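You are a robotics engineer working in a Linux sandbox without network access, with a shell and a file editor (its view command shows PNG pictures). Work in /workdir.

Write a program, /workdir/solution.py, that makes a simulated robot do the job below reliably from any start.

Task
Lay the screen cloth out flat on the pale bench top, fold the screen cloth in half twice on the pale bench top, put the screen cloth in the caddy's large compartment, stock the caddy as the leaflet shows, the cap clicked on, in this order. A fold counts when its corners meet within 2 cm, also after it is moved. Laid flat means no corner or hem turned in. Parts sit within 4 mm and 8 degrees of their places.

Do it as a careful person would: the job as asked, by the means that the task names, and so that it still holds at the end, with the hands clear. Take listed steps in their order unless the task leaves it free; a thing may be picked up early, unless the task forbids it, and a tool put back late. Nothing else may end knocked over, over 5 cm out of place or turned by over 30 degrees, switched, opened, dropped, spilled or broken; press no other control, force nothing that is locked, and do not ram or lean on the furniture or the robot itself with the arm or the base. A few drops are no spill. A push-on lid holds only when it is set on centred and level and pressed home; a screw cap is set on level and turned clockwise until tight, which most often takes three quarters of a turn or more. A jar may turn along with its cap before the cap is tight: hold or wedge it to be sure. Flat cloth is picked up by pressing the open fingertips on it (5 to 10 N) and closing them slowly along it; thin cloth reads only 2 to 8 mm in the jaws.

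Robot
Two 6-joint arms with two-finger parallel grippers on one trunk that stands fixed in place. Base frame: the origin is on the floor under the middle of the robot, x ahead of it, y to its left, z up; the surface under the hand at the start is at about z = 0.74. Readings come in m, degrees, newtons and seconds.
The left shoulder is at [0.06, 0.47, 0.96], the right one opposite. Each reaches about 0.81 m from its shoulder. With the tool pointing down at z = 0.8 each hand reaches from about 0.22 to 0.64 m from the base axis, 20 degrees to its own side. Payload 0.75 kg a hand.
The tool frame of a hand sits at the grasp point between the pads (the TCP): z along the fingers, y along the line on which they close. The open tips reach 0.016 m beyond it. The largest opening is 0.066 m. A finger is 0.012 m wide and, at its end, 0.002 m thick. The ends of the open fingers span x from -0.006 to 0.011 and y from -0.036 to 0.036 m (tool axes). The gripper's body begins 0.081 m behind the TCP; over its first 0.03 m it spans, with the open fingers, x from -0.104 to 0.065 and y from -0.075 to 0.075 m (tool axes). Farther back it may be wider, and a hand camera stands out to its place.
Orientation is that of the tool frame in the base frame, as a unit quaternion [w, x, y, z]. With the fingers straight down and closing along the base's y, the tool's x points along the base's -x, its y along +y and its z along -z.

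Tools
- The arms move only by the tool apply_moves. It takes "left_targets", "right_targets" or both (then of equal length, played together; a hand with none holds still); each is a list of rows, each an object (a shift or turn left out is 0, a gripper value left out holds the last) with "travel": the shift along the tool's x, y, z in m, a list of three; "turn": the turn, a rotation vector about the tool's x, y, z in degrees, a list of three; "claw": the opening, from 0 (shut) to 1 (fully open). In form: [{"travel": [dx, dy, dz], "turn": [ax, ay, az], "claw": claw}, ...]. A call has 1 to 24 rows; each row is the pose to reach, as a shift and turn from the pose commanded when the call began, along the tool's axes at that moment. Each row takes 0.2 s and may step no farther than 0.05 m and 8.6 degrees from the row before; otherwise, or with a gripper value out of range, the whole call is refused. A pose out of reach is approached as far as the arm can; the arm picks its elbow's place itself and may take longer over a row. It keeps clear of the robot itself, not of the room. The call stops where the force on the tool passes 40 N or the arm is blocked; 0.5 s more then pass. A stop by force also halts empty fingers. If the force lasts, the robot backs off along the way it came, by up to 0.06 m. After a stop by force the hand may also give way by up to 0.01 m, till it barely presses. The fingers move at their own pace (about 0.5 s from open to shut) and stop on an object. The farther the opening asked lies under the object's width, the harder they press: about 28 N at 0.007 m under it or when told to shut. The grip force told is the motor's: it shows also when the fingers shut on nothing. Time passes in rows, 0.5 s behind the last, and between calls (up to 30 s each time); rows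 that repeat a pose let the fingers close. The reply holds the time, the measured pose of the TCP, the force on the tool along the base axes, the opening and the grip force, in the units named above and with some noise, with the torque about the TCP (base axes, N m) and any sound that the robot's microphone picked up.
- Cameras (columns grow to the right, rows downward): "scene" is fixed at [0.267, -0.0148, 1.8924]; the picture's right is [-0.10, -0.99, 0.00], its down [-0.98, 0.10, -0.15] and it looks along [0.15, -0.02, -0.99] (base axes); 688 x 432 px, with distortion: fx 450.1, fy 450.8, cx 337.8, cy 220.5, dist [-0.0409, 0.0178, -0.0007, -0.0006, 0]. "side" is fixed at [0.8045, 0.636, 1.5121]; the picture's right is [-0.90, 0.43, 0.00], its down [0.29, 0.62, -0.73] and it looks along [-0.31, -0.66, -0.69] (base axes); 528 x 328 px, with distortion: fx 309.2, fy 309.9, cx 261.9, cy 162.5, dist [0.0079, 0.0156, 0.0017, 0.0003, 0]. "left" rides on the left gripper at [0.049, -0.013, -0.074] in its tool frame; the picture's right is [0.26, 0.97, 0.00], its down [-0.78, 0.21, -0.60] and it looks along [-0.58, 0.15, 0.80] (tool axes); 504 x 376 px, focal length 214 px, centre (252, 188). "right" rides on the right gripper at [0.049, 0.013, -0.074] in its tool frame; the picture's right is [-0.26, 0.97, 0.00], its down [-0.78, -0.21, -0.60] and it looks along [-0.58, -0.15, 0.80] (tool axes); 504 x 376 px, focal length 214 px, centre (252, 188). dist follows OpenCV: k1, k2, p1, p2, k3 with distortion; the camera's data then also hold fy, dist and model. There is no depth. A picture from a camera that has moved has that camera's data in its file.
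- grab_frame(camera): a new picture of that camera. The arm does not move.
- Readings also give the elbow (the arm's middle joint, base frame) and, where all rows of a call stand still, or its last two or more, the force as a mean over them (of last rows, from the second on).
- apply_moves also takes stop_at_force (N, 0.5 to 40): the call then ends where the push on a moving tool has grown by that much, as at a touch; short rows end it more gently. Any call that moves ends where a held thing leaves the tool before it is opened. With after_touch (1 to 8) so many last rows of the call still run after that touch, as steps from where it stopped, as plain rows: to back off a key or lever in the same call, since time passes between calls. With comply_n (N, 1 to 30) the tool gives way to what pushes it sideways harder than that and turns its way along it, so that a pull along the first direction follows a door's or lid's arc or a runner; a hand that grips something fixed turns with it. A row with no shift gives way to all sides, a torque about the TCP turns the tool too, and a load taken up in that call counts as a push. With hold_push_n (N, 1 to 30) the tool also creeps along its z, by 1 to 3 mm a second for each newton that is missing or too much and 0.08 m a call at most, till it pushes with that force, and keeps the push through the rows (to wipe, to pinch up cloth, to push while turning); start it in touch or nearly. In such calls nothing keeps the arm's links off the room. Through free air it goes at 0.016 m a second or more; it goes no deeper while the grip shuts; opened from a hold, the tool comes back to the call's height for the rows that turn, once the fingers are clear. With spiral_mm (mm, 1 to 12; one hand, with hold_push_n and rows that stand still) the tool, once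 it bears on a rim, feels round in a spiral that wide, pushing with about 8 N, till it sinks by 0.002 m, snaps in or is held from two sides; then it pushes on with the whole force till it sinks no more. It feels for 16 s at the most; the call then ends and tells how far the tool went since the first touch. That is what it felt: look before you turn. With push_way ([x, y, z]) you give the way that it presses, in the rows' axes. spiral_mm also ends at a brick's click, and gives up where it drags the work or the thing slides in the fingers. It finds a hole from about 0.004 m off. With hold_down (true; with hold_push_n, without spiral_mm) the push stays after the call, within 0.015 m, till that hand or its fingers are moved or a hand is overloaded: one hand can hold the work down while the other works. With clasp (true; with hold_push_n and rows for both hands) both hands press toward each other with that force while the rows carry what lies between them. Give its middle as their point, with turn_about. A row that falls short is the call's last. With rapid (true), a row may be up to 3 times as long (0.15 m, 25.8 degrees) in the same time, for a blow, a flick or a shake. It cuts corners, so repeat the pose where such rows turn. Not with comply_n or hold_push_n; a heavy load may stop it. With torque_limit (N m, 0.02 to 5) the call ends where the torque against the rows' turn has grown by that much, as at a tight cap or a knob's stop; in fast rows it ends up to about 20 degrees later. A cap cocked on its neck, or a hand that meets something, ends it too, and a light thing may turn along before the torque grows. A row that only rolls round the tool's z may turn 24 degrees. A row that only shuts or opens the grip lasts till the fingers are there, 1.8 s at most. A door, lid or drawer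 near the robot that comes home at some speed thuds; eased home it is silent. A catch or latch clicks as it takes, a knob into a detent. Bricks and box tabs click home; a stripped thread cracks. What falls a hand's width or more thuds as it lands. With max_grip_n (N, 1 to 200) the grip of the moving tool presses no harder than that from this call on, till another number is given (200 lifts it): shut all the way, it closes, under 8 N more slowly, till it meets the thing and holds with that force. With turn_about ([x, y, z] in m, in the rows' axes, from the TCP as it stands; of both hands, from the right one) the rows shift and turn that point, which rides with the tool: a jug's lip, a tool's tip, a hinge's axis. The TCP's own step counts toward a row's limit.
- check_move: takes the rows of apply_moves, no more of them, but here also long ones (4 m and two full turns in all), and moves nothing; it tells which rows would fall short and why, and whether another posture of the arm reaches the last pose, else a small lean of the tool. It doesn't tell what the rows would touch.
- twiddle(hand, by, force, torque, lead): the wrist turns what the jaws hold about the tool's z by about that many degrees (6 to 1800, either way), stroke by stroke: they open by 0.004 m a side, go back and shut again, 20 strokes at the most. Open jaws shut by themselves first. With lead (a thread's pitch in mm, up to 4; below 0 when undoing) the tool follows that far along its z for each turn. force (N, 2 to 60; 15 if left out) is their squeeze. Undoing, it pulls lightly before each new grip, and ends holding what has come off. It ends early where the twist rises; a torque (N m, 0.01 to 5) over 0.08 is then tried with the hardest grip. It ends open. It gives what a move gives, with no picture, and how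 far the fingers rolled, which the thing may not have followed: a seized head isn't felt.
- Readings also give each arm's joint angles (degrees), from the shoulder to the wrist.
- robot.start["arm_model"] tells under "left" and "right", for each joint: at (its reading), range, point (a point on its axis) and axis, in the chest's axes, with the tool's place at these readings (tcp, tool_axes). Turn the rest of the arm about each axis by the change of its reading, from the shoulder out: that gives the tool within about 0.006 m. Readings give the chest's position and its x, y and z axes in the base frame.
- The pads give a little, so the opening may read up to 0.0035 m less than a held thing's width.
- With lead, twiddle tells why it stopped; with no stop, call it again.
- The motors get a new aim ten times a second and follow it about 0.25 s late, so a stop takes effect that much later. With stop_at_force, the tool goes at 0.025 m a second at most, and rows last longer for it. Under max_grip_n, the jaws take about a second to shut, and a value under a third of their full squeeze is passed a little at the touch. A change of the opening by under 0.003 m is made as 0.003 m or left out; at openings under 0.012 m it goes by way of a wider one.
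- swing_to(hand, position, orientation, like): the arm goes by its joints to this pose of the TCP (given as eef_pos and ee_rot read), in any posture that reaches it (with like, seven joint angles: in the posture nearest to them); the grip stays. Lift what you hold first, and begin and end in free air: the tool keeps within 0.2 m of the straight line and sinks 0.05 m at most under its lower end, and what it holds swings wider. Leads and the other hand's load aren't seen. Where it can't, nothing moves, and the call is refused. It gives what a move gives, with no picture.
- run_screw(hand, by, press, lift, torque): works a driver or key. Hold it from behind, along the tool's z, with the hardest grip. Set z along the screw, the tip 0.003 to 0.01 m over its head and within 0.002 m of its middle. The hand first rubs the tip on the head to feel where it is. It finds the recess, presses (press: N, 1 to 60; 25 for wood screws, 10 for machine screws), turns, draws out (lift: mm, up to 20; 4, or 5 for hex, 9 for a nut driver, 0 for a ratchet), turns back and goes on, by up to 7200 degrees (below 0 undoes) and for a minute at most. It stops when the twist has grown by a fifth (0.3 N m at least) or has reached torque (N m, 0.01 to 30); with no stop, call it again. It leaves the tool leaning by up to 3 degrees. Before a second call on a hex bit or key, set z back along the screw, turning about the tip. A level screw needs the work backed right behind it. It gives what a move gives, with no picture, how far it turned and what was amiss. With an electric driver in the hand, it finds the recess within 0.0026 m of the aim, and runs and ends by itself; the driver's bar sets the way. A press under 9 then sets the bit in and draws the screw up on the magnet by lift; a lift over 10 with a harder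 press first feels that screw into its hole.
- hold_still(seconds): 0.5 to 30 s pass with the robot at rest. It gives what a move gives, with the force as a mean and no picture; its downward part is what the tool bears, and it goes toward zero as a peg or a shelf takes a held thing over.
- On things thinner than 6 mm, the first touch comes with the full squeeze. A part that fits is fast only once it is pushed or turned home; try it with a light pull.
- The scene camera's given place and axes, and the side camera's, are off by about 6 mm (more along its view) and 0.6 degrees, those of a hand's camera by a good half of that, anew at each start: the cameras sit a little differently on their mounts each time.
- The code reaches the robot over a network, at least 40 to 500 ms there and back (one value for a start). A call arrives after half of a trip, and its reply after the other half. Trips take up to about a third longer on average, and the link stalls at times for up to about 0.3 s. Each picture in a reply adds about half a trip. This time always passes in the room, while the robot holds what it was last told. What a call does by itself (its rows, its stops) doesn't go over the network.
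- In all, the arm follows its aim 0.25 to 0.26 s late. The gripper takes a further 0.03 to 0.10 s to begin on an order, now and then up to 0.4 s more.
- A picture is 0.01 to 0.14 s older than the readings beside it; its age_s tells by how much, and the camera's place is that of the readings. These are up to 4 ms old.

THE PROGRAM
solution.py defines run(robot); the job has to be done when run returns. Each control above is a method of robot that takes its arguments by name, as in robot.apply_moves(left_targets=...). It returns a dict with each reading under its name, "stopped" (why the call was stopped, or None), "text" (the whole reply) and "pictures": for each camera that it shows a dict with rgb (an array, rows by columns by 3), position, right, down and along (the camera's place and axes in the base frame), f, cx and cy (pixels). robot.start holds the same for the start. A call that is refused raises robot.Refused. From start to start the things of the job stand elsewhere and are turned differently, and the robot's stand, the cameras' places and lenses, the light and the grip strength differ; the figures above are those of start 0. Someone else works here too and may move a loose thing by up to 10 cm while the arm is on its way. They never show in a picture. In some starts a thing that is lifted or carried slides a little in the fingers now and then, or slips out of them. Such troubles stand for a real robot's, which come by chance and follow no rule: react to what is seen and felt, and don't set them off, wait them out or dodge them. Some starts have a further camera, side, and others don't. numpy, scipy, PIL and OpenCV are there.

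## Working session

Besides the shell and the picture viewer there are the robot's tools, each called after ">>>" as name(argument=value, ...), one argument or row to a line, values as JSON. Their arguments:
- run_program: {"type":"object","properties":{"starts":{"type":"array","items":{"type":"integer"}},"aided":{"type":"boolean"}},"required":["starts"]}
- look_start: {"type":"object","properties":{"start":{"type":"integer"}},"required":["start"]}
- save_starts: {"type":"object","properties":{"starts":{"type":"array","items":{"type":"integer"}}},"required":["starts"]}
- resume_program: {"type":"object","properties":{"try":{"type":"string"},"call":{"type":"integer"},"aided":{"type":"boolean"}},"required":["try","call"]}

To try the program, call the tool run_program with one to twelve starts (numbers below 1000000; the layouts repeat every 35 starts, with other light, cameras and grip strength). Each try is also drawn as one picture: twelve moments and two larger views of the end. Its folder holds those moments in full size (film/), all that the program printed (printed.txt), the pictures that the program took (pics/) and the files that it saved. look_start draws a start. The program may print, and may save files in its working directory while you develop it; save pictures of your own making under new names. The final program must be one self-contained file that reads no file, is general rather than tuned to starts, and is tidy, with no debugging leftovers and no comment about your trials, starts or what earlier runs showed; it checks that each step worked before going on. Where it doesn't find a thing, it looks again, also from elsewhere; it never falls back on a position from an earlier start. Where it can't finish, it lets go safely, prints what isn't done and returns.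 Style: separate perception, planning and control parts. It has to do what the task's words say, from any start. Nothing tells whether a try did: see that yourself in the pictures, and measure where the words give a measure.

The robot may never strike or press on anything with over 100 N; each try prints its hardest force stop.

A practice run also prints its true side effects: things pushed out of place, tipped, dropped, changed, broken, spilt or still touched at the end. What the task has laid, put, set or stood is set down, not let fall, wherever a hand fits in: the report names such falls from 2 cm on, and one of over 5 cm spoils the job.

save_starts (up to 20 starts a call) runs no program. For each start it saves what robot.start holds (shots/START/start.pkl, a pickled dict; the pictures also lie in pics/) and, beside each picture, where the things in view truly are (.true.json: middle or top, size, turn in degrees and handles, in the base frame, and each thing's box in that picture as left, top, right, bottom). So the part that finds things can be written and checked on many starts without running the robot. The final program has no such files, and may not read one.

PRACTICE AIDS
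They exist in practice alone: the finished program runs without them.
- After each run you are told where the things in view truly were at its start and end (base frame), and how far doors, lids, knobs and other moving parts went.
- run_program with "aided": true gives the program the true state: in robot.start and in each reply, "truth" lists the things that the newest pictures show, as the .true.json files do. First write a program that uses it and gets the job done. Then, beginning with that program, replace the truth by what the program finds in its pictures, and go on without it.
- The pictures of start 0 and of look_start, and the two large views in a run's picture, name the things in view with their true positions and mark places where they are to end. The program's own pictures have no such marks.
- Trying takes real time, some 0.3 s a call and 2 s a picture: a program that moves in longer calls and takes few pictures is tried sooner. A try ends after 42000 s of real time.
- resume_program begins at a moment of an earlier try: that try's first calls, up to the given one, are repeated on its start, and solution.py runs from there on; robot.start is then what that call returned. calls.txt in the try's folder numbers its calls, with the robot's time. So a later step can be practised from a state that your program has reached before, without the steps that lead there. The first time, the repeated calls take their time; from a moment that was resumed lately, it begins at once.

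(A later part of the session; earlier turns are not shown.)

```bash
cd /workdir/src; cat 51_cloth_skills.py 64_fold_jobs.py
```

```text
# ======================================================================================
# Control: pinching, stretching and laying the cloth
# ======================================================================================

CLOTH_HELD = 0.0009               # shut fingers read less than this when they are empty
FOUR_LAYERS = 0.0024              # and more than this with a ridge of the doubled cloth between them
LET_GO = 0.032                    # at a smaller opening the cloth clings to the fingers


def follow(rig, paths, **options):
    """Follow paths with hands that hold the cloth."""
    stopped = rig.play(paths, **options)["stopped"]
    if stopped or any(rig.arms[side].width < CLOTH_HELD for side in paths):
        raise Mishap(f"the cloth is not in the fingers, or the hand was stopped: {stopped}")


def close_slowly(rig, grips):
    """Shut the fingers over rows that all but stand still, so that they move at the rows' pace."""
    rows = max(8, round(max(grip.opening for grip in grips.values()) / 0.0055))
    rig.play({side: [rig.arms[side].goal.shifted(UP * 0.0002 * (row % 2)) for row in range(rows + 3)] for side in grips},
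             {side: np.linspace(grip.opening, 0, rows + 1)[1:] for side, grip in grips.items()})


def check_hold(rig, sides, least=CLOTH_HELD):
    log('hold', [rig.arms[side].width for side in sides])  #D
    if any(rig.arms[side].width < least for side in sides):
        raise Mishap("the fingers have not caught the cloth")


def bear_down(rig, sides, force):
    """Let the hands creep down till they press on the bench with that force."""
    return rig.play({side: [rig.arms[side].goal] * 5 for side in sides}, hold_push_n=force)


def lift_off(rig, sides, height=0.035, opening=None):
    """Lift the hands from the bench; having crept, they need their commanded poses made known again."""
    goals = {side: rig.arms[side].goal.shifted(UP * height) for side in sides}
    rig.play({side: straight(rig.arms[side].goal, goal.shifted(-UP * 0.01), count=3) for side, goal in goals.items()},
             opening and {side: opening for side in sides})
    for side, goal in goals.items():
        rig.swing(side, goal)


def come_down(rig, grips, heights=(0.012, 0.007, 0.003, 0.001)):
    """Bring the hands over the places of some pinches, and down till they all but touch."""
    rig.travel({side: grip.hovering(rig.arms[side].errors) for side, grip in grips.items()}, openings={side: grip.opening for side, grip in grips.items()})
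    stopped = rig.glide({side: grip.above(0.018) for side, grip in grips.items()}, 0.2, max_grip_n=200)["stopped"]
    if stopped or any(length(rig.arms[side].pose.tip - rig.arms[side].goal.tip) > 0.012 for side in grips):
        raise Mishap("a hand met something on its way to the cloth")
    rig.play({side: [grip.above(height) for height in heights] for side, grip in grips.items()})


def pinch(rig, grips, force=6.0, lift=0.035):
    """Press the open fingertips on the cloth, close them slowly, and lift a little.
    A hand that has missed the cloth before may have touched it with one finger only: it is rolled a little, each way in turn."""
    come_down(rig, {side: replace(grip, roll=(0, 2.5, -2.5)[rig.arms[side].misses % 3]) for side, grip in grips.items()})
    bear_down(rig, grips, force + 3 * any(rig.arms[side].misses for side in grips))
    close_slowly(rig, grips)
    log('pinched', {side: (mm(grip.place), round(grip.yaw), grip.tilt, rig.arms[side].width, mm(rig.arms[side].pose.tip - grip.above(0).tip), round(float(rig.arms[side].force[2])), rig.arms[side].misses) for side, grip in grips.items()})  #D
    arms = [rig.arms[side] for side in grips]
    for arm in arms:
        arm.misses = arm.misses + 1 if arm.width < CLOTH_HELD else 0
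    if any(arm.misses for arm in arms):
        lift_off(rig, grips, lift, LET_GO)
        raise Mishap("the fingers have not caught the cloth")
    lift_off(rig, grips, lift)
    check_hold(rig, grips)


def crease(rig, side, grips):
    """Pinch the doubled cloth at its fold, where both layers rise, and work that ridge inwards grip by grip."""
    pinch(rig, {side: grips[0]}, 4.0, SPINE_LIFT)
    for grip in grips[1:]:
        rig.grip({side: grip.opening})
        rig.move(side, grip.above(0.007), speed=0.06)
        close_slowly(rig, {side: grip})
        rig.move(side, grip.above(SPINE_LIFT), speed=0.06)
    check_hold(rig, [side], FOUR_LAYERS)


def scoop(rig, side, grip):
    """Take the folded cloth by its spine: the outer finger skims the bench and turns the spine up against the other."""
    come_down(rig, {side: grip}, (0.013, 0.009, 0.006, 0.005))
    close_slowly(rig, {side: grip})
    log('scooped', mm(rig.arms[side].pose.tip - grip.above(0).tip))  #D
    rig.move(side, grip.above(SPINE_LIFT), speed=0.06)
    check_hold(rig, [side], FOUR_LAYERS)


def stretch(rig, key, twists):
    """Draw the hands apart till the cloth between them is taut; give the bar's key then."""
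    gap = lambda: length(rig.arms["left"].pose.tip - rig.arms["right"].pose.tip)
    while key[4] < 0.42:
        wider = key + [0, 0, 0, 0, 0.014]
        paths = bar_paths(rig.errors, [key, wider], twists)
        if paths is None:
            break
        follow(rig, paths)
        key = wider
        if key[4] - gap() > 0.006:
            break
    log('taut', mm(gap()), mm(key[4]), [rig.arms[side].width for side in SIDES])  #D
    return np.r_[key[:4], gap() - TUNE['slack']]


def sweep(rig, goals, opening=0.0):
    """Press the fingertips down and take them along the bench to their goals, opening evenly on the way; then lift them."""
    shares = np.r_[[0.0] * 5, eased(12), 1.0]
    rig.play({side: [rig.arms[side].goal] * 5 + straight(rig.arms[side].goal, goal, count=12) for side, goal in goals.items()},
             {side: rig.arms[side].opening * (1 - shares) + opening * shares for side in goals}, hold_push_n=TUNE['press'])
    log('swept', {s: (a.width, mm(a.goal.tip[:2]), mm(a.pose.tip - a.goal.tip), a.force.round().tolist()) for s, a in rig.arms.items() if s in goals})  #D
    film(rig, 'swept', goals)  #D
    lift_off(rig, goals)


def draw_along(rig, presses, shifts):
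    """Press on the cloth at two places and shift them: apart, to take out the pleats between, or both the same way."""
    come_down(rig, presses)
    sweep(rig, {side: rig.arms[side].goal.shifted(np.r_[shift, 0]) for side, shift in shifts.items()})


def stroke(rig, side, start, end):
    come_down(rig, {side: start})
    film(rig, 'stroke', [side])  #D
    sweep(rig, {side: end.above(0.001)}, end.opening)


def release(rig, sides):
    """Let go of the cloth and lift the hands clear of it; give the places where they were."""
    places = np.array([rig.arms[side].pose.tip[:2] for side in sides])
    if any(rig.arms[side].opening < LET_GO for side in sides):
        rig.grip({side: LET_GO for side in sides}, rows=2)
    rig.glide({side: rig.arms[side].goal.shifted(UP * 0.05) for side in sides}, speed=0.12)
    return places


def slip_out(rig, side):
    """Let go with a slanted hand: draw the lower finger out from under the cloth before lifting."""
    rig.grip({side: LET_GO}, rows=2)
    out = rig.arms[side].goal.shifted(-0.05 * rig.arms[side].goal.axes[:, 2])
    rig.move(side, out, out.shifted(UP * (SAFE_Z - out.tip[2])))


def put_down_anyhow(rig, bench):
    """After a mishap, lower whatever of the cloth is still held on to the bench and let go."""
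    for side in SIDES:
        if not rig.arms[side].in_step:
            rig.resume(side)
    held = [side for side in SIDES if rig.arms[side].opening < 0.01 and rig.arms[side].width > CLOTH_HELD]
    if len(held) == 1 and rig.arms[held[0]].pose.tip[2] > SAFE_Z:
        arm = rig.arms[held[0]]
        rig.stow(*(side for side in SIDES if side not in held))
        rig.travel({arm.side: over_work_area(arm.errors, bench, arm.pose.tip[2])})
        rig.move(arm.side, over_work_area(arm.errors, bench, BENCH_Z + 0.05))
    elif held:
        rig.glide({side: rig.arms[side].goal.shifted(UP * min(BENCH_Z + 0.05 - rig.arms[side].goal.tip[2], 0)) for side in held})
    rig.grip({side: 0.05 for side in SIDES}, rows=2)


# ======================================================================================
# The job: folding the cloth and putting it in the caddy
# ======================================================================================

def fold_once(rig, bench):
    grips, paths, way = needed(plan_first_fold(rig.errors, bench))
    pinch(rig, grips)
    follow(rig, paths)
    release(rig, SIDES)
    bench.fold_faces = direction(way)


def fold_again(rig, bench):
    grips, paths, way = needed(plan_second_fold(rig.errors["right"], bench))
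    crease(rig, "right", grips)
    follow(rig, paths)
    film(rig, "f2", ["side"])  #D
    slip_out(rig, "right")
    bench.fold_faces = direction(way)


def put_in_caddy(rig, bench):
    grip, paths = needed(plan_carry(rig.errors["right"], bench))
    scoop(rig, "right", grip)
    follow(rig, paths)
    slip_out(rig, "right")


def lies_in_caddy(bench):
    return lies_folded(bench.cloth, 2) and bench.compartment().beside(bench.cloth.points).max() < 0.004


CLOTH_STEPS = [     # what is to be done, how, and what shows that it is done
    ("lay the cloth out flat", lay_flat, lambda bench: lies_flat(bench.cloth)),
    ("fold it in half", fold_once, lambda bench: lies_folded(bench.cloth, 1)),
    ("fold it in half again", fold_again, lambda bench: lies_folded(bench.cloth, 2) and lies_clear(bench)),
    ("put it in the caddy", put_in_caddy, lies_in_caddy)]


def put_cloth_away(rig, bench, done):
    """Go through the steps on the cloth, noting them in a list. A step that fails is tried again
    if the cloth still lies as before; otherwise the work on the cloth begins anew."""
    look_at_cloth(rig, bench)
    failures = in_a_row = 0
    while len(done) < len(CLOTH_STEPS):
        name, step, shows = CLOTH_STEPS[len(done)]
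        try:
            step(rig, bench)
            look_at_cloth(rig, bench)
            log('STEP', name, shows(bench), mm(bench.cloth.box()))  #D
            if not shows(bench):
                raise Mishap("the cloth does not lie as it should")
            done.append(name)
            in_a_row = 0
            stage_hook(rig, bench, len(done))  #D
        except Mishap as mishap:
            log('MISHAP', name, mishap)  #D
            put_down_anyhow(rig, bench)
            look_at_cloth(rig, bench)
            failures, in_a_row = failures + 1, in_a_row + 1
            if failures > 9:
                raise Trouble(mishap)
            if done and (in_a_row > 2 or not CLOTH_STEPS[len(done) - 1][2](bench)):
                done.clear()
```

```bash
cd /workdir/dev; python3 z.py 4 '054_start4/s3*_F2_up.jpg' '054_start7/s*_F2_up.jpg' '054_start10/s*_F2_up.jpg' '054_start14/s*_F2_up.jpg' '054_start17/s*_F2_up.jpg' '054_start19/s*_F2_up.jpg' '054_start24/s*_F2_up.jpg'
```

```text
(no output)
```

View /workdir/view/a.png

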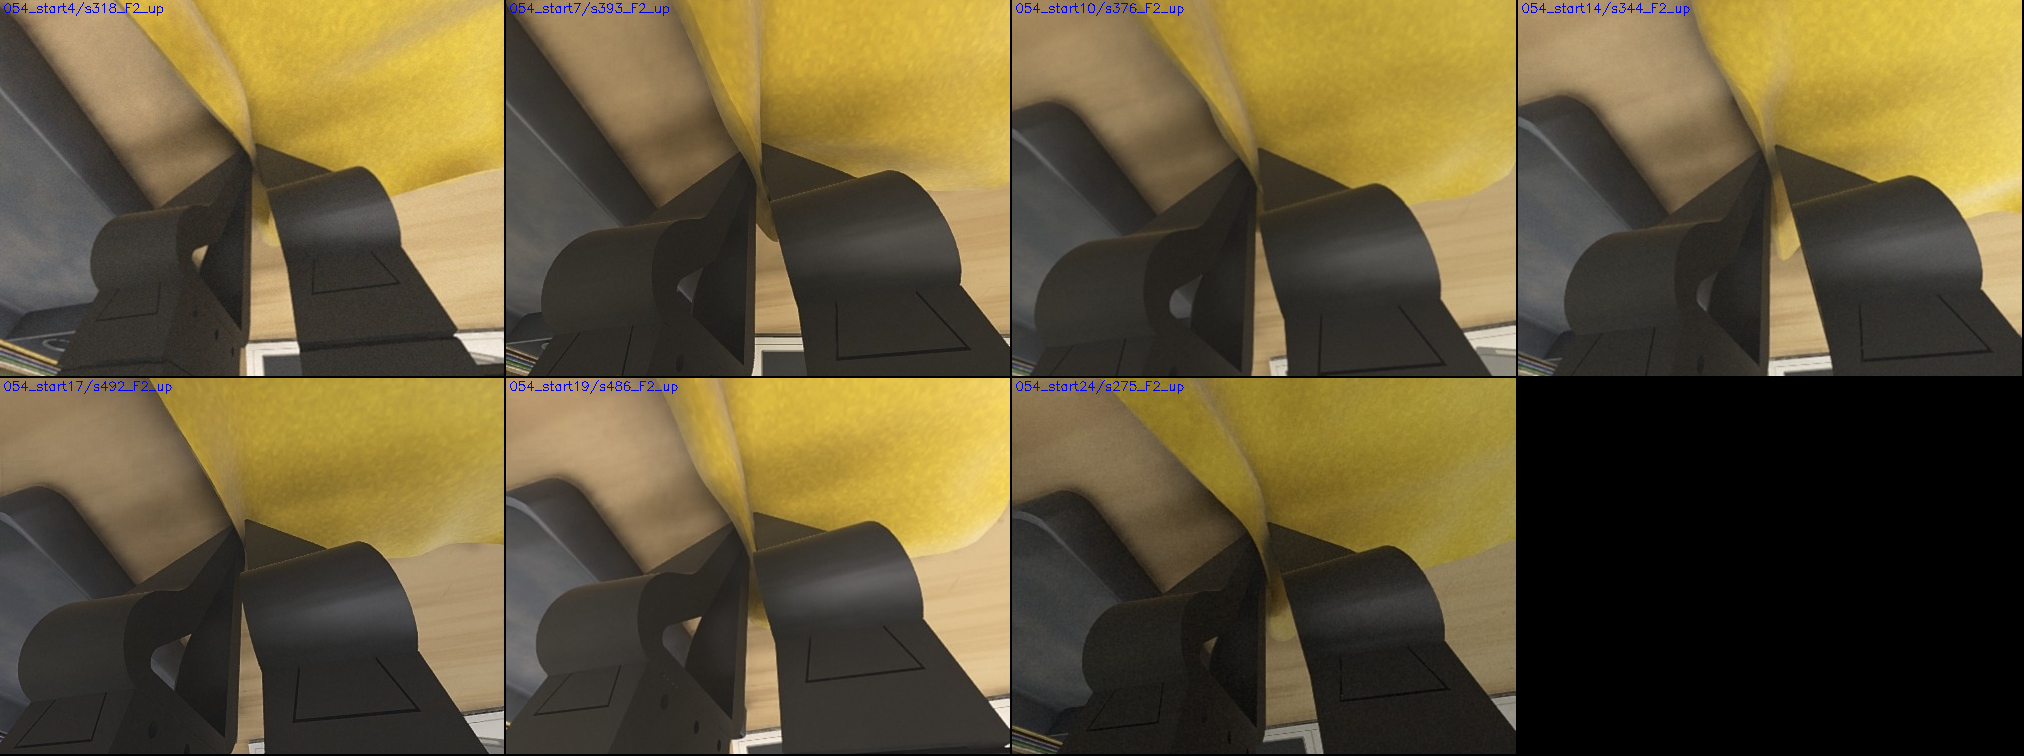

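```bash
cd /workdir/dev; L=""; for n in 4 7 10 14 17 19 24; do for f in $(ls ../runs/054_start$n/c*.pkl | tail -4); do L="$L 054_start$n/$(basename $f)"; done; done; python3 z.py 4 $(echo $L | cut -d' ' -f1-16); cp ../view/a.png ../view/b.png; python3 z.py 4 $(echo $L | cut -d' ' -f17-28)
```

```text
(no output)
```

View /workdir/view/b.png

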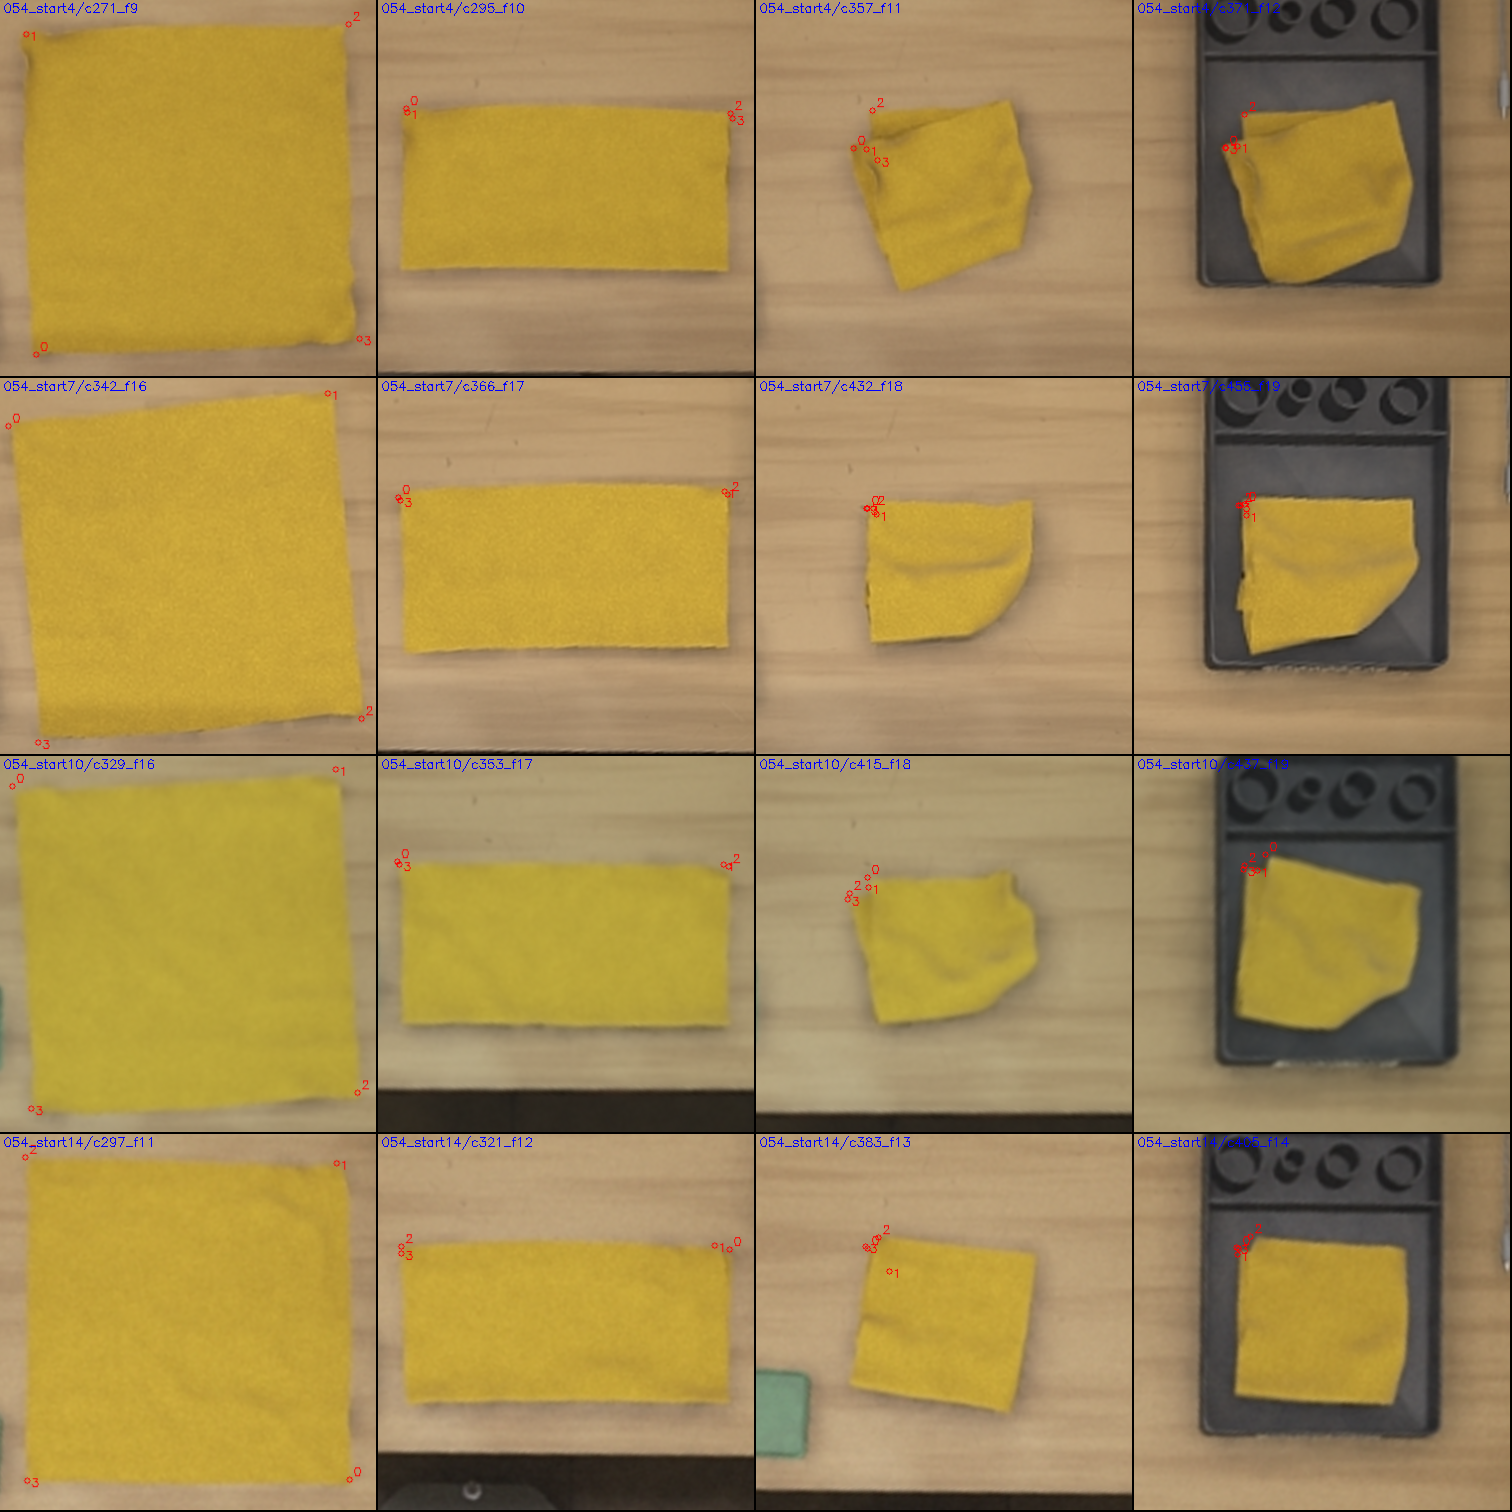

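View /workdir/view/a.png

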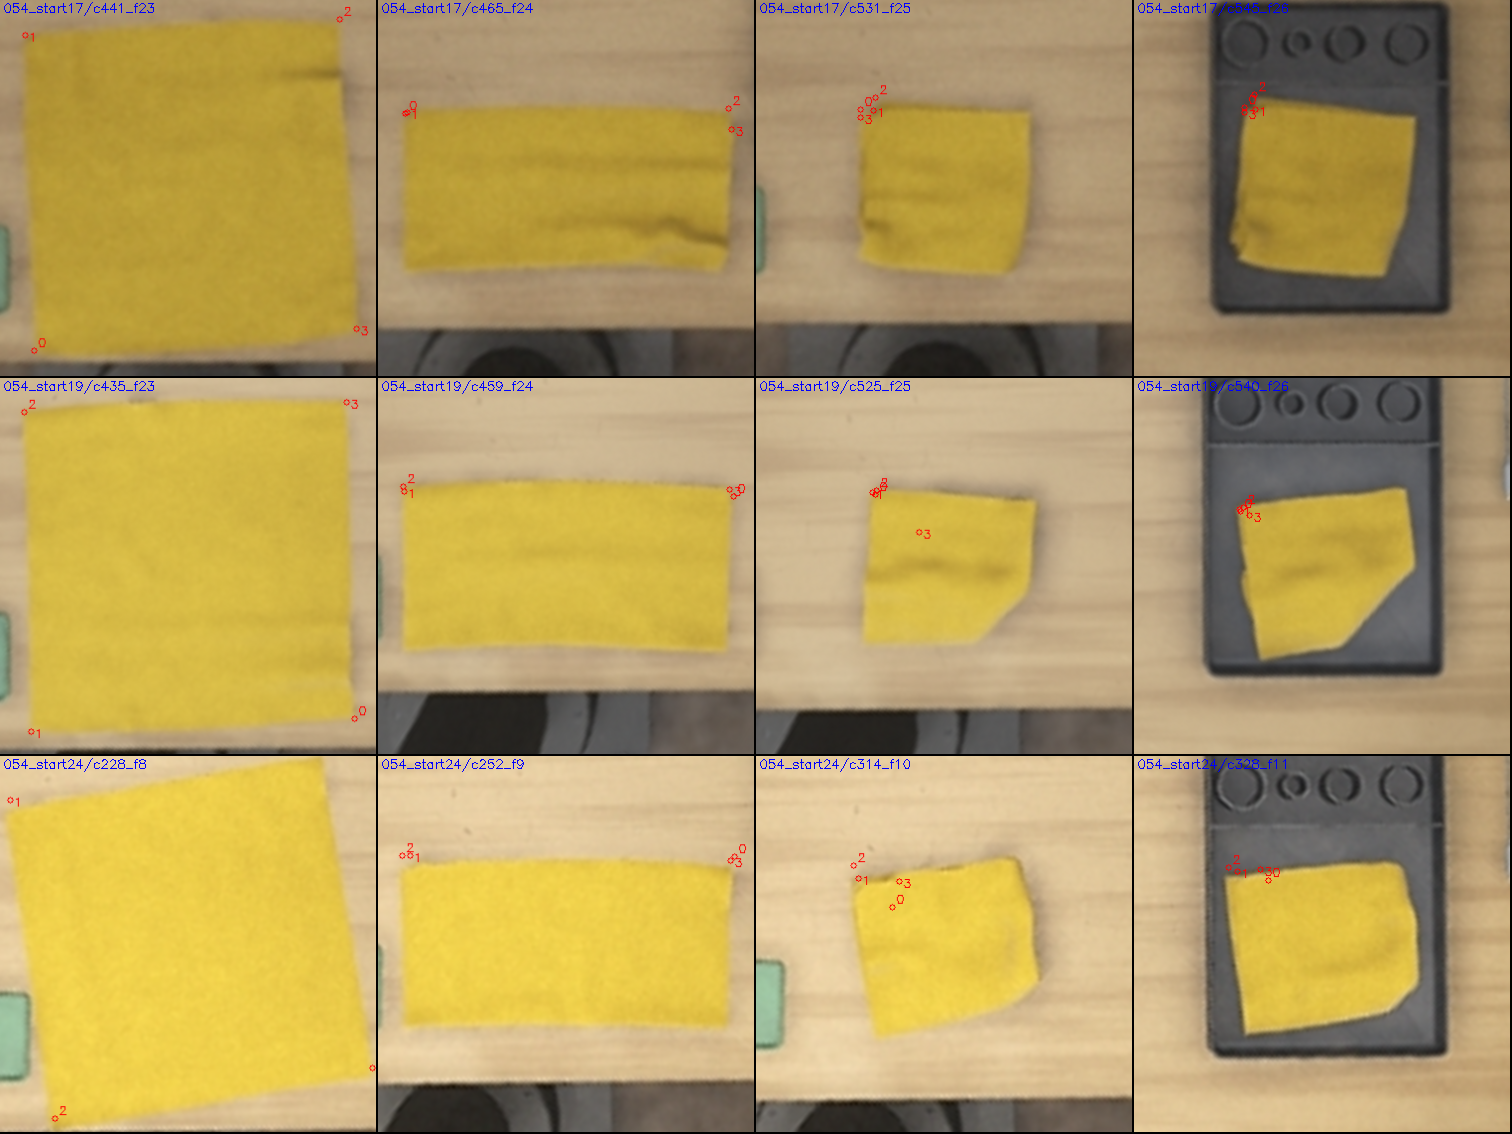

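```bash
cd /workdir/src; cat 30_plan_base.py 31_plan_hands.py
```

```text
# ======================================================================================
# Planning: reach, room and ways through free air
# ======================================================================================

JOINT_LIMITS = np.array([[-165, 165], [-98, 67.5], [20, 170], [-120, 120], [12, 120], [-168, 168]])
SAFE_Z = BENCH_Z + 0.16           # empty fingertips at this height pass over all that stands near


def reach_left(errors, pose):
    """How many degrees the tightest joint has to spare at a pose; negative out of reach."""
    joints = errors.motor_angles(pose)
    return float(min((joints - JOINT_LIMITS[:, 0]).min(), (JOINT_LIMITS[:, 1] - joints).min()))


def ball_box(low, high, radius):
    """Balls (x, y, z, radius) that fill a box."""
    ticks = [np.linspace(a + radius, b - radius, int(np.ceil((b - a) / radius / 1.3))) for a, b in zip(low, high)]
    return np.array([[*centre, radius * 1.1] for centre in itertools.product(*ticks)])


HAND_BALLS = np.vstack([ball_box([-0.042, -0.075, -0.125], [0.042, 0.075, -0.081], 0.02),
                        ball_box([-0.04, -0.04, -0.2], [0.04, 0.04, -0.125], 0.035),
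                        ball_box([-0.116, -0.026, -0.145], [-0.04, 0.026, -0.085], 0.025),
                        ball_box([0.03, -0.03, -0.11], [0.068, 0.03, -0.066], 0.018), [[0, 0, -HAND, 0.042]]])


def hand_balls(pose, opening):
    """The hand as balls (x, y, z, radius) in the base frame. The fingers taper towards their tips."""
    rise = np.array([0.002, 0.008, 0.015, 0.024, 0.035, 0.048, 0.063, 0.08])
    radius = 0.002 + 0.19 * rise
    fingers = [np.c_[TIP[0] + edge * 0.004 + 0 * rise, sign * (opening / 2 + radius), TIP[2] - rise, radius]
               for sign in (-1, 1) for edge in (-1, 1)]
    balls = np.vstack([*fingers, HAND_BALLS])
    return np.c_[pose.point(balls[:, :3]), balls[:, 3]]


def arm_balls(side, pose, opening=FULL_OPENING):
    joints, wrist = inverse(side, pose), pose.place - HAND * pose.axes[:, 2]
    elbow = SHOULDER[side] + rot_z(MIRROR[side] * joints[0]) @ rot_y(joints[1]) @ UPPER_ARM
    return np.vstack([hand_balls(pose, opening), np.c_[np.linspace(wrist, elbow, 7), np.full(7, 0.042)]])


def arms_apart(poses):
    left, right = (arm_balls(side, poses[side]) for side in SIDES)
    return float((cdist(left[:, :3], right[:, :3]) - left[:, 3:] - right[:, 3]).min())


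def clearance(balls, solids):
    """The least distance between the balls and the solids, as far as it is under 0.03."""
    low, high = (balls[:, :3] - balls[:, 3:]).min(0), (balls[:, :3] + balls[:, 3:]).max(0)
    middle, extent = (low + high)[:2] / 2, length(high[:2] - low[:2]) / 2
    near = [solid for solid in solids if solid.top > low[2] - 0.03
            and np.hypot(*(solid.middle[:2] - middle)) < extent + np.hypot(*solid.half) + solid.radius + 0.03]
    return min([float((solid.distance(balls[:, :3]) - balls[:, 3]).min()) for solid in near], default=0.03)


def polar_pose(side, azimuth, reach, z, lean=0.0, twist=0.0):
    """A pose at an azimuth (towards the robot's middle) and a reach from the shoulder."""
    yaw = MIRROR[side] * azimuth
    return Pose(at_height(SHOULDER[side][:2] + reach * direction(yaw), z),
                hand_axes(yaw, lean) @ rot_z(-MIRROR[side] * twist))


def stowed(side):
    """Over the robot's own base, where the hand hides nothing of the bench."""
    return polar_pose(side, 88, 0.24, 1.04)


def paths_apart(paths):
    """The least distance between the arms as they follow their paths row by row."""
    count = max(len(path) for path in paths.values())
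    return min(arms_apart({side: path[min(row, len(path) - 1)] for side, path in paths.items()}) for row in range(count))


def transit(starts, goals, speed):
    """Paths that take the hands to their goals, one waiting for the other where they would meet."""
    paths = {side: around(side, starts[side], goals[side], speed) if side in goals else [starts[side]] for side in SIDES}
    options = [paths] + [{**paths, side: [starts[side]] * wait + paths[side]} for wait in (4, 8, 16, 32) for side in goals]
    for option in options:
        if paths_apart(option) > 0.015:
            return {side: option[side] for side in goals}
    return None


# ======================================================================================
# Planning: pinches, and ways for one or two hands that hold the cloth
# ======================================================================================

PINCH_OPENING = 0.035
ROW_STEP = 0.03
WRIST_REACH = 0.592


def lean_to_reach(side, tips, hand=HAND + TIP[2], reach=WRIST_REACH):
    """How far the fingers must lean away from the shoulder to bring their tips to these points; 180 out of reach."""
    way = np.asarray(tips) - SHOULDER[side]
    share = (length(way) ** 2 + hand ** 2 - reach ** 2) / (2 * hand * length(way))
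    lean = np.degrees(np.arctan2(way[..., 2], length(way[..., :2])) + np.arcsin(np.clip(share, -1, 1)))
    return np.where(share < 0.99, lean, 180.0)


def reaching(errors, tip, yaw, tilt=0.0, roll=0.0):
    """A pose with the fingers tilted towards the heading yaw and rolled to the right of it,
    and leaning outwards no more than they must; or None."""
    radial = rot_z(heading(tip - SHOULDER[errors.side]))
    axes = radial.T @ hand_axes(yaw, tilt) @ rot_x(roll)
    out, across, up = axes[:, 2] * (HAND + TIP[2])
    least = lean_to_reach(errors.side, tip, np.hypot(out, up), np.sqrt(WRIST_REACH ** 2 - across ** 2))
    for lean in np.arange(max(least - np.degrees(np.arctan2(out, -up)), 0), 95, 2.0):
        pose = Pose.with_tip(tip, radial @ rot_y(-lean) @ axes)
        if reach_left(errors, pose) > 1.5:
            return pose
    return None


def level_tilt(side, tip, yaw):
    """The least tilt with which level fingertips reach a point; 0 if there is none."""
    tilts = np.array(sorted(range(-32, 42, 2), key=abs))
    wrists = [Pose.with_tip(tip, hand_axes(yaw, tilt)).point([0, 0, -HAND]) for tilt in tilts]
    return float(tilts[np.argmax(length(np.array(wrists) - SHOULDER[side]) < WRIST_REACH)])


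def filled_in(keys, turning=6.0):
    """Rows from key to key; a key is x, y, z, a heading, and anything else that changes evenly."""
    keys = np.array(keys, float)
    counts = np.maximum(length(np.diff(keys[:, :3], axis=0)) / ROW_STEP, abs(np.diff(keys[:, 3])) / turning).astype(int) + 1
    return np.vstack([np.linspace(a, b, count + 1)[1:] for a, b, count in zip(keys, keys[1:], counts)])


def hand_path(errors, rows):
    """Poses for rows of x, y, z, yaw, tilt and perhaps roll; None if one is out of reach."""
    path = []
    for row in rows:
        path.append(reaching(errors, np.array(row[:3]), *row[3:]))
        if path[-1] is None:
            return None
    return path


def bar_tip(side, key):
    """Where a hand's tips are for a key of the bar: the middle, heading and length of the line from left to right."""
    return np.r_[key[:2] + MIRROR[side] * key[4] / 2 * direction(key[3]), key[2]]


def bar_paths(errors, keys, twists):
    """Poses of both hands for keys of the bar. Near the bench the fingertips are level, where they can be."""
    paths = {}
    low = np.array(keys)[:, 2] < BENCH_Z + 0.05
    tilts = [max((level_tilt(side, bar_tip(side, key), key[3] + twists[side]) for key in np.array(keys)[low]), key=abs, default=0)
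             for side in SIDES]
    rows = filled_in(np.c_[keys, np.outer(low, tilts)])
    for i, side in enumerate(SIDES):
        paths[side] = hand_path(errors[side], [[*bar_tip(side, row), row[3] + twists[side], row[5 + i]] for row in rows])
        if paths[side] is None:
            return None
    return paths


def paths_clear(paths, solids, margin=0.003):
    """Whether there are paths, and hands with shut fingers keep clear of each other and of the solids on them."""
    if paths is None or None in paths.values():
        return False
    some = {side: path[::-2] for side, path in paths.items()}
    return (all(clearance(hand_balls(pose, 0.004), solids) > margin for path in some.values() for pose in path)
            and (len(some) == 1 or paths_apart(some) > 0.008))


@dataclass
class Spot:
    """A place on the cloth to pinch. The fingers raise a ridge with this heading, give or take the slack."""
    place: np.ndarray
    ridge: float
    slack: float = 30.0
    opening: float = PINCH_OPENING
    floor: float = BENCH_Z


@dataclass
class Pinch:
    """A way to pinch a spot with both fingertips on the bench."""
    place: np.ndarray
    yaw: float
    tilt: float
    opening: float
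    cost: float = 0.0
    floor: float = BENCH_Z
    roll: float = 0.0

    def above(self, height):
        """The pose with the fingertips' lowest edge so high over the floor."""
        lowest = 0.005 * abs(np.sin(np.radians(self.tilt)))
        return Pose.with_tip(at_height(self.place, self.floor + height + lowest), hand_axes(self.yaw, self.tilt) @ rot_x(self.roll))

    def dipping(self, way, angle):
        """The same with the hand rolled, so that the finger on the side of the heading way is the lower."""
        return replace(self, roll=angle * np.sign(wrap(way - self.yaw)))

    def key(self, height):
        return [*self.place, self.floor + height, self.yaw, self.tilt]

    def hovering(self, errors):
        return reaching(errors, at_height(self.place, SAFE_Z), self.yaw, self.tilt)

    def possible(self, errors, solids):
        return (all(reach_left(errors, self.above(height)) > 1 for height in (-0.004, 0.035))
                and self.hovering(errors) is not None
                and all(clearance(hand_balls(self.above(height), self.opening + 0.004), solids) > 0.003
                        for height in (0, 0.03, 0.07)))


def pinches(errors, spot, solids):
    """The ways for one hand to pinch a spot, best first."""
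    found, radial = [], heading(spot.place - SHOULDER[errors.side][:2])
    if lean_to_reach(errors.side, at_height(spot.place, BENCH_Z)) > 42:
        return found
    for flip, off in itertools.product((0, 180), np.arange(-90, 90, 15.0)):
        yaw = radial + wrap(spot.ridge + flip + off - radial)
        least = level_tilt(errors.side, at_height(spot.place, BENCH_Z), yaw)
        for tilt in (least, least + np.copysign(12, least)) if abs(off) <= spot.slack else ():
            cost = (off / 40) ** 2 + (tilt / 35) ** 2 + ((yaw - radial) / 200) ** 2
            option = Pinch(spot.place, yaw, tilt, spot.opening, cost, spot.floor)
            if abs(tilt) < 42 and option.possible(errors, solids):
                found.append(option)
                break
    return sorted(found, key=lambda option: option.cost)


def both_fit(errors, grips):
    """Whether the hands can come to their pinches together."""
    over = {side: grip.hovering(errors[side]) for side, grip in grips.items()}
    return (min(arms_apart(over), arms_apart({side: grip.above(0) for side, grip in grips.items()})) > 0.016
            and transit({side: stowed(side) for side in SIDES}, over, 0.25) is not None)


def pinch_pairs(errors, spots, solids):
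    """The ways to pinch two spots, the first with the left hand, best first."""
    left = pinches(errors["left"], spots[0], solids)
    right = pinches(errors["right"], spots[1], solids) if left else []
    for pair in sorted(itertools.product(left, right), key=lambda pair: pair[0].cost + pair[1].cost):
        if both_fit(errors, dict(zip(SIDES, pair))):
            yield dict(zip(SIDES, pair))


def bar_between(grips, height=0.0):
    """The key of the bar between two pinches, and each hand's yaw against it."""
    left, right = (grips[side].place for side in SIDES)
    way = -90 + wrap(heading(right - left) + 90)
    return np.r_[(left + right) / 2, BENCH_Z + height, way, length(right - left)], {side: grips[side].yaw - way for side in SIDES}


def room_at(bench, places):
    """How far places on the bench are from its edges and from the things on it."""
    solids = [bench.tray, bench.caddy, *bench.standing()]
    return np.min([solid.beside(places) - 0.06 * (solid.top > CARRY_Z) for solid in solids]
                  + [places[..., 0] - bench.corner[0] + 0.005, bench.corner[0] + 0.46 - places[..., 0]], axis=0)


def over_work_area(errors, bench, z):
    place = bench.work_area().middle / 2 + [0.18, 0.01 - 0.05 * MIRROR[errors.side]]
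    return reaching(errors, at_height(place, z), heading(place - SHOULDER[errors.side][:2]))


def paying_out(hang, end=0.008, drag=0.0):
    """Ways back from the end, and heights, along which a hanging cloth first grazes the bench and is then paid out.
    With drag it is drawn along for longer, which sweeps its lower corners out behind it."""
    return [(hang + 0.04 + 2 * drag, hang + 0.012), (hang - 0.025 + drag, hang - 0.02),
            (0.42 * hang + drag / 2, max(0.55 * hang, end + 0.03)), (0.0, end)]


@dataclass
class Trail:
    """How a hanging cloth is to be laid down behind the fingertips."""
    steps: list             # the fingertips' ways back from the end, and their heights
    shape: list             # the cloth's outline about the end: ahead, to the left
    ways: dict              # the headings in which the fingertips may travel, each with a cost
    near: tuple = None      # where the end should be, if that matters

    def keys(self, end, way, *rest):
        return np.array([[*(end - back * direction(way)), BENCH_Z + height, *rest] for back, height in self.steps])

    def sites(self, bench, sides, gap=0.0):
        """Costs, ends and headings, best first."""
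        grid = Grid(bench.place(0.02, 0.84), bench.place(0.42, 0.26), 0.0125)
        ends, sites = grid.xy.reshape(-1, 2), []
        outline = resampled(np.array(self.shape), 0.03)
        astray = 0 if self.near is None else (length(ends - self.near) / 0.08) ** 2
        for way, cost in self.ways.items():
            room = room_at(bench, ends[:, None] + outline @ rot_z(way)[:2, :2].T).min(1)
            cost = cost + astray + (np.maximum(0.022 - room, 0) / 0.012) ** 2
            for side, (back, height) in itertools.product(sides, (self.steps[0], (0, 0.008))):
                tips = ends - back * direction(way) + [0, -MIRROR[side] * gap / 2] @ rot_z(wrap(way, 180))[:2, :2].T
                lean = np.maximum(lean_to_reach(side, at_height(tips, BENCH_Z + height)), 0)
                cost = cost + (lean / (25 if back == 0 else 60)) ** 2 + 50 * (lean > (42 if back == 0 else 90))
                cost = cost + (np.maximum(tips[:, 0] - bench.corner[0] - 0.44, 0) / 0.01) ** 2 + (np.maximum(0.23 - tips[:, 0], 0) / 0.02) ** 2
            sites += [(cost[i], ends[i], way) for i in np.argsort(cost)[:40:5]]
        return sorted(sites, key=lambda site: site[0])
```

```bash
cd /workdir; for n in 3 22 24 4 7; do echo == $n; grep -A4 'STEP fold it in half True' runs/054_start$n/log.txt | cut -c1-220; done; cat dev/dbg.py; python3 - <<'E'
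import pickle,sys
sys.path.insert(0,'/workdir/dev')
from a23 import *
b,V,d=loadc('/workdir/runs/054_start14/c405_f14.pkl'); print(d['truth']['screen cloth'])
E
```

```text
== 3
[365 t781] STEP fold it in half True [150.5, 300.0]
[366 t784] CHECKPOINT st2_366 real 1529
[371 t797] pinched {'right': ([314.2, -100.0], 1, 0.0, 0.0029, [1.0, 0.1, 2.0], 6, 0)}
[373 t799] hold [0.0021]
[385 t824] hold [0.0021]
== 22
[320 t707] STEP fold it in half True [153.0, 297.0]
[321 t710] CHECKPOINT st2_321 real 1370
[326 t724] pinched {'right': ([371.3, -100.7], -1, 0.0, 0.0047, [0.3, -0.0, 2.0], 6, 0)}
[328 t726] hold [0.002]
[336 t740] hold [0.0022]
== 24
[252 t587] STEP fold it in half True [152.7, 300.0]
[253 t591] CHECKPOINT st2_253 real 991
[258 t606] pinched {'right': ([309.7, -183.2], 0, 0.0, 0.0047, [-0.0, -2.9, 2.1], 7, 0)}
[260 t608] hold [0.0044]
[268 t625] hold [0.0031]
== 4
[295 t668] STEP fold it in half True [149.5, 297.1]
[296 t673] CHECKPOINT st2_296 real 1189
[301 t686] pinched {'right': ([311.3, -109.1], -1, 0.0, 0.0038, [0.9, -1.2, 1.2], 5, 0)}
[303 t689] hold [0.0038]
[311 t704] hold [0.0034]
== 7
[366 t758] STEP fold it in half True [151.2, 299.2]
[367 t762] CHECKPOINT st2_367 real 1402
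[372 t775] pinched {'right': ([316.9, -91.8], 1, 0.0, 0.0073, [1.7, -0.3, 0.7], 9, 0)}
[374 t777] hold [0.0034]
[386 t797] hold [0.0034]
import pickle, time, os, traceback
from PIL import Image
np.set_printoptions(precision=4, suppress=True, linewidth=250)
T0=time.time(); NP=[0]; RIG=[None]; TRUTH={}
def mm(a): return np.round(1000*np.asarray(a,float),1).tolist()
def log(*a):
    r=RIG[0]
    with open('log.txt','a') as f: print('[%d t%.0f]'%(r.robot.n,r.reply['t']) if r else '',*a,file=f)
def thing(rig,name): return TRUTH.get(name)
def true_part(rig,part):
    t=TRUTH.get(part.name)
    return 'TRUE(%s foot %.1f tilt %s%s)'%(mm(t['centre'][:2]),1000*t['foot_top_z'][0],t['tilt'],'' if t['n']==rig.robot.n else ' old') if t else 'TRUE?'
def shot(view,tag,pieces=(),k=1):
    im=np.ascontiguousarray(np.clip(view.rgb,0,255).astype(np.uint8))
    for P,c in pieces: cv2.polylines(im,[cv2.convexHull((view.project(P).clip(-2000,2000)*16).astype(np.int32))],True,(255,0,255),1,cv2.LINE_AA,4)
    Image.fromarray(im).save('s%03d_%s.jpg'%(RIG[0].robot.n,tag),quality=92)
def pack(v): return dict(rgb=np.clip(v.rgb+0.5,0,255).astype(np.uint8),place=v.pose.place,axes=v.pose.axes,focal=v.focal,centre=v.centre,dist=v.distortion,hidden=v.hidden)
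def state(rig):
    return dict(scene=(rig.scene_pose.place,rig.scene_pose.axes),arms={s:dict(e=a.errors.values,cmd=(a.command.place,a.command.axes),aim=a.aim,way=a.way,trim=a.trim,opening=a.opening) for s,a in rig.arms.items()})
def load_state(rig,name):
    d=pickle.load(open(name,'rb')); rig.scene_pose=Pose(*d['scene'])
    for s,a in rig.arms.items():
        v=d['arms'][s]; a.errors.values=v['e']; a.command=Pose(*v['cmd']); a.aim=v['aim']; a.way=v['way']; a.trim=v['trim']; a.opening=v['opening']; a.in_step=True
    rig.robot.n=d['n']; return d
class Counted:
    def __init__(s,robot,base=0): s._r=robot; s.n=base; s.start=robot.start; s.Refused=robot.Refused; s.note(robot.start)
    def note(s,r):
        for t in r.get('truth') or []: TRUTH[t['name']]={**t,'n':s.n}
    def __getattr__(s,k):
        f=getattr(s._r,k)
        def g(**kw):
            r=f(**kw); s.n+=1; s.note(r); L=r['text'].split('\n'); i=[j for j,l in enumerate(L) if l.startswith('chest axes')]
            note=[l for l in L[i[0]+1:] if not l.startswith('stops so far')] if i else []
            if note or r.get('stopped'): log('NOTE',k,' | '.join(note)[:400],'STOPPED',r.get('stopped'),{a:b for a,b in r.items() if 'sound' in a or 'hear' in a})
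            return r
        return g
def begin(robot,path=None):
    rig=RIG[0]=Rig(Counted(robot))
    if path: rig.extra=load_state(rig,'/workdir/runs/'+path)
    return rig
def checkpoint(rig,name,**extra):
    rig.take(rig.robot.hold_still(seconds=0.5))
    pickle.dump({**state(rig),'n':rig.robot.n,**extra},open(name+'.pkl','wb')); log('CHECKPOINT',name,'real %.0f'%(time.time()-T0))
def top_view(view,marks=(),lo=(0.2,-0.6),hi=(0.75,0.5),cell=0.0015,outline=None):
    g=Grid(np.array(lo),np.array(hi),cell); im=np.clip(cv2.remap(view.rgb.astype(np.float32),g.pixels(view),None,cv2.INTER_CUBIC),0,255).astype(np.uint8)
    if outline is not None: cv2.polylines(im,[(g.index(outline.points)[:,::-1]*16).astype(np.int32)],True,(0,0,255),1,cv2.LINE_AA,4)
    for k,m in enumerate(marks):
        p=tuple(int(v) for v in g.index(np.array(m))[::-1]); cv2.circle(im,p,3,(255,0,0),1); cv2.putText(im,str(k),(p[0]+4,p[1]-4),0,.4,(255,0,0),1)
    return im
def top(rig,tag,view=None,extra=(),**kw):
    view=view or rig.look('scene'); c=TRUTH.get('screen cloth') or {}
    Image.fromarray(top_view(view,list(c.get('own_corners',[]))+list(extra),**kw)).save('s%03d_%s_top.jpg'%(rig.robot.n,tag),quality=92)
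    return view
def keep(view,tag,h=None):
    rig=RIG[0]; d=dict(view=pack(view),truth={k:v for k,v in TRUTH.items()},n=rig.robot.n)
    if h is not None:
        hand=h.arm.pose; g=h.held.carried(h.grip,hand)
        d.update(part=h.part.name,side=h.side,hand=(hand.place,hand.axes),guess=(g.foot,g.axis),width=h.arm.width,seated=[p.name for p in h.bench.seated],caddy=(h.bench.caddy.middle,h.bench.caddy.yaw))
    pickle.dump(d,open('k%03d_%s.pkl'%(rig.robot.n,tag),'wb'))
def tc():
    t=TRUTH.get('screen cloth'); return np.array(t['own_corners'])
def clog(tag):
    t=TRUTH.get('screen cloth')
    if t: C=tc(); log(tag,'corners',np.round(C*1000).astype(int).tolist(),'gaps',np.round(1000*length(C[:,None]-C[None])[np.triu_indices(4,1)]).astype(int).tolist(),'open',t['lies_open'],'top',t['top_z'],'' if t['n']==RIG[0].robot.n else 'old')
def csnap(scene,bench,tag,extra=()):
    rig=RIG[0]; o=bench.cloth; clog(tag)
    if o is None: return
    l,b=o.sides(); log(tag,'area %.3f'%(o.area/CLOTH_SIDE**2),'sides',mm(l),'bulge',mm(b),'miss',mm(-o.depth(o.full_corners())),'FLAT' if lies_flat(o) else '')
    top(rig,tag,scene,lo=bench.place(-0.02,1.04),hi=bench.place(0.46,0.08),cell=0.0016)
    pickle.dump(dict(view=pack(scene),outline=o.points,truth=dict(TRUTH),held=np.array(extra),corner=bench.corner,tray=(bench.tray.middle,bench.tray.yaw),caddy=(bench.caddy.middle,bench.caddy.yaw)),open('c%03d_%s.pkl'%(rig.robot.n,tag),'wb'))
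FILM=[]
def film(rig,tag,cams):
    if tag in FILM:
        for c in cams:
            try: shot(rig.look(c),tag+'_'+c[0])
            except rig.robot.Refused: pass
        clog(tag)
def rejoin(robot,path,n):
    rig=begin(robot,path); rig.robot.n=n
    for s in SIDES: rig.arms[s].lost_command(); rig.arms[s].opening=rig.arms[s].width; rig.resume(s)
    return rig
SNAPS=itertools.count()
def stage_hook(rig,bench,k): checkpoint(rig,'st%d_%d'%(k,rig.robot.n+1),faces=bench.fold_faces)
def layers(bench,order):
    C=tc()*1000; m,inw=bench.cloth.side_facing(bench.fold_faces); m=m*1000; rt=np.array([inw[1],-inw[0]])
    log('LAYERS u',np.round((C[order,:2]-m)@inw).astype(int),'v',np.round((C[order,:2]-m)@rt).astype(int),'z',np.round(C[order,2]-740).astype(int),'max %.0f'%length(C[:,None]-C[None]).max(),'top',TRUTH['screen cloth']['top_z'],'share %.2f'%(4*bench.cloth.share),mm(bench.cloth.box()))
def layer_order():
    C=tc(); r=np.argsort(C[:,1]); R=sorted(r[:2],key=lambda i:C[i,2]); L=sorted(r[2:],key=lambda i:C[i,2]); return [R[1],R[0],L[0],L[1]]
{'name': 'screen cloth', 'centre': [0.461, -0.435, 0.75], 'corners': [[0.391, -0.502, 0.752], [0.529, -0.515, 0.745], [0.527, -0.365, 0.747], [0.399, -0.36, 0.761]], 'top_z': 0.77, 'own_corners': [[0.526, -0.367, 0.746], [0.521, -0.366, 0.745], [0.537, -0.378, 0.764], [0.527, -0.365, 0.747]], 'lies_open': 0.26, 'n': 405}
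```

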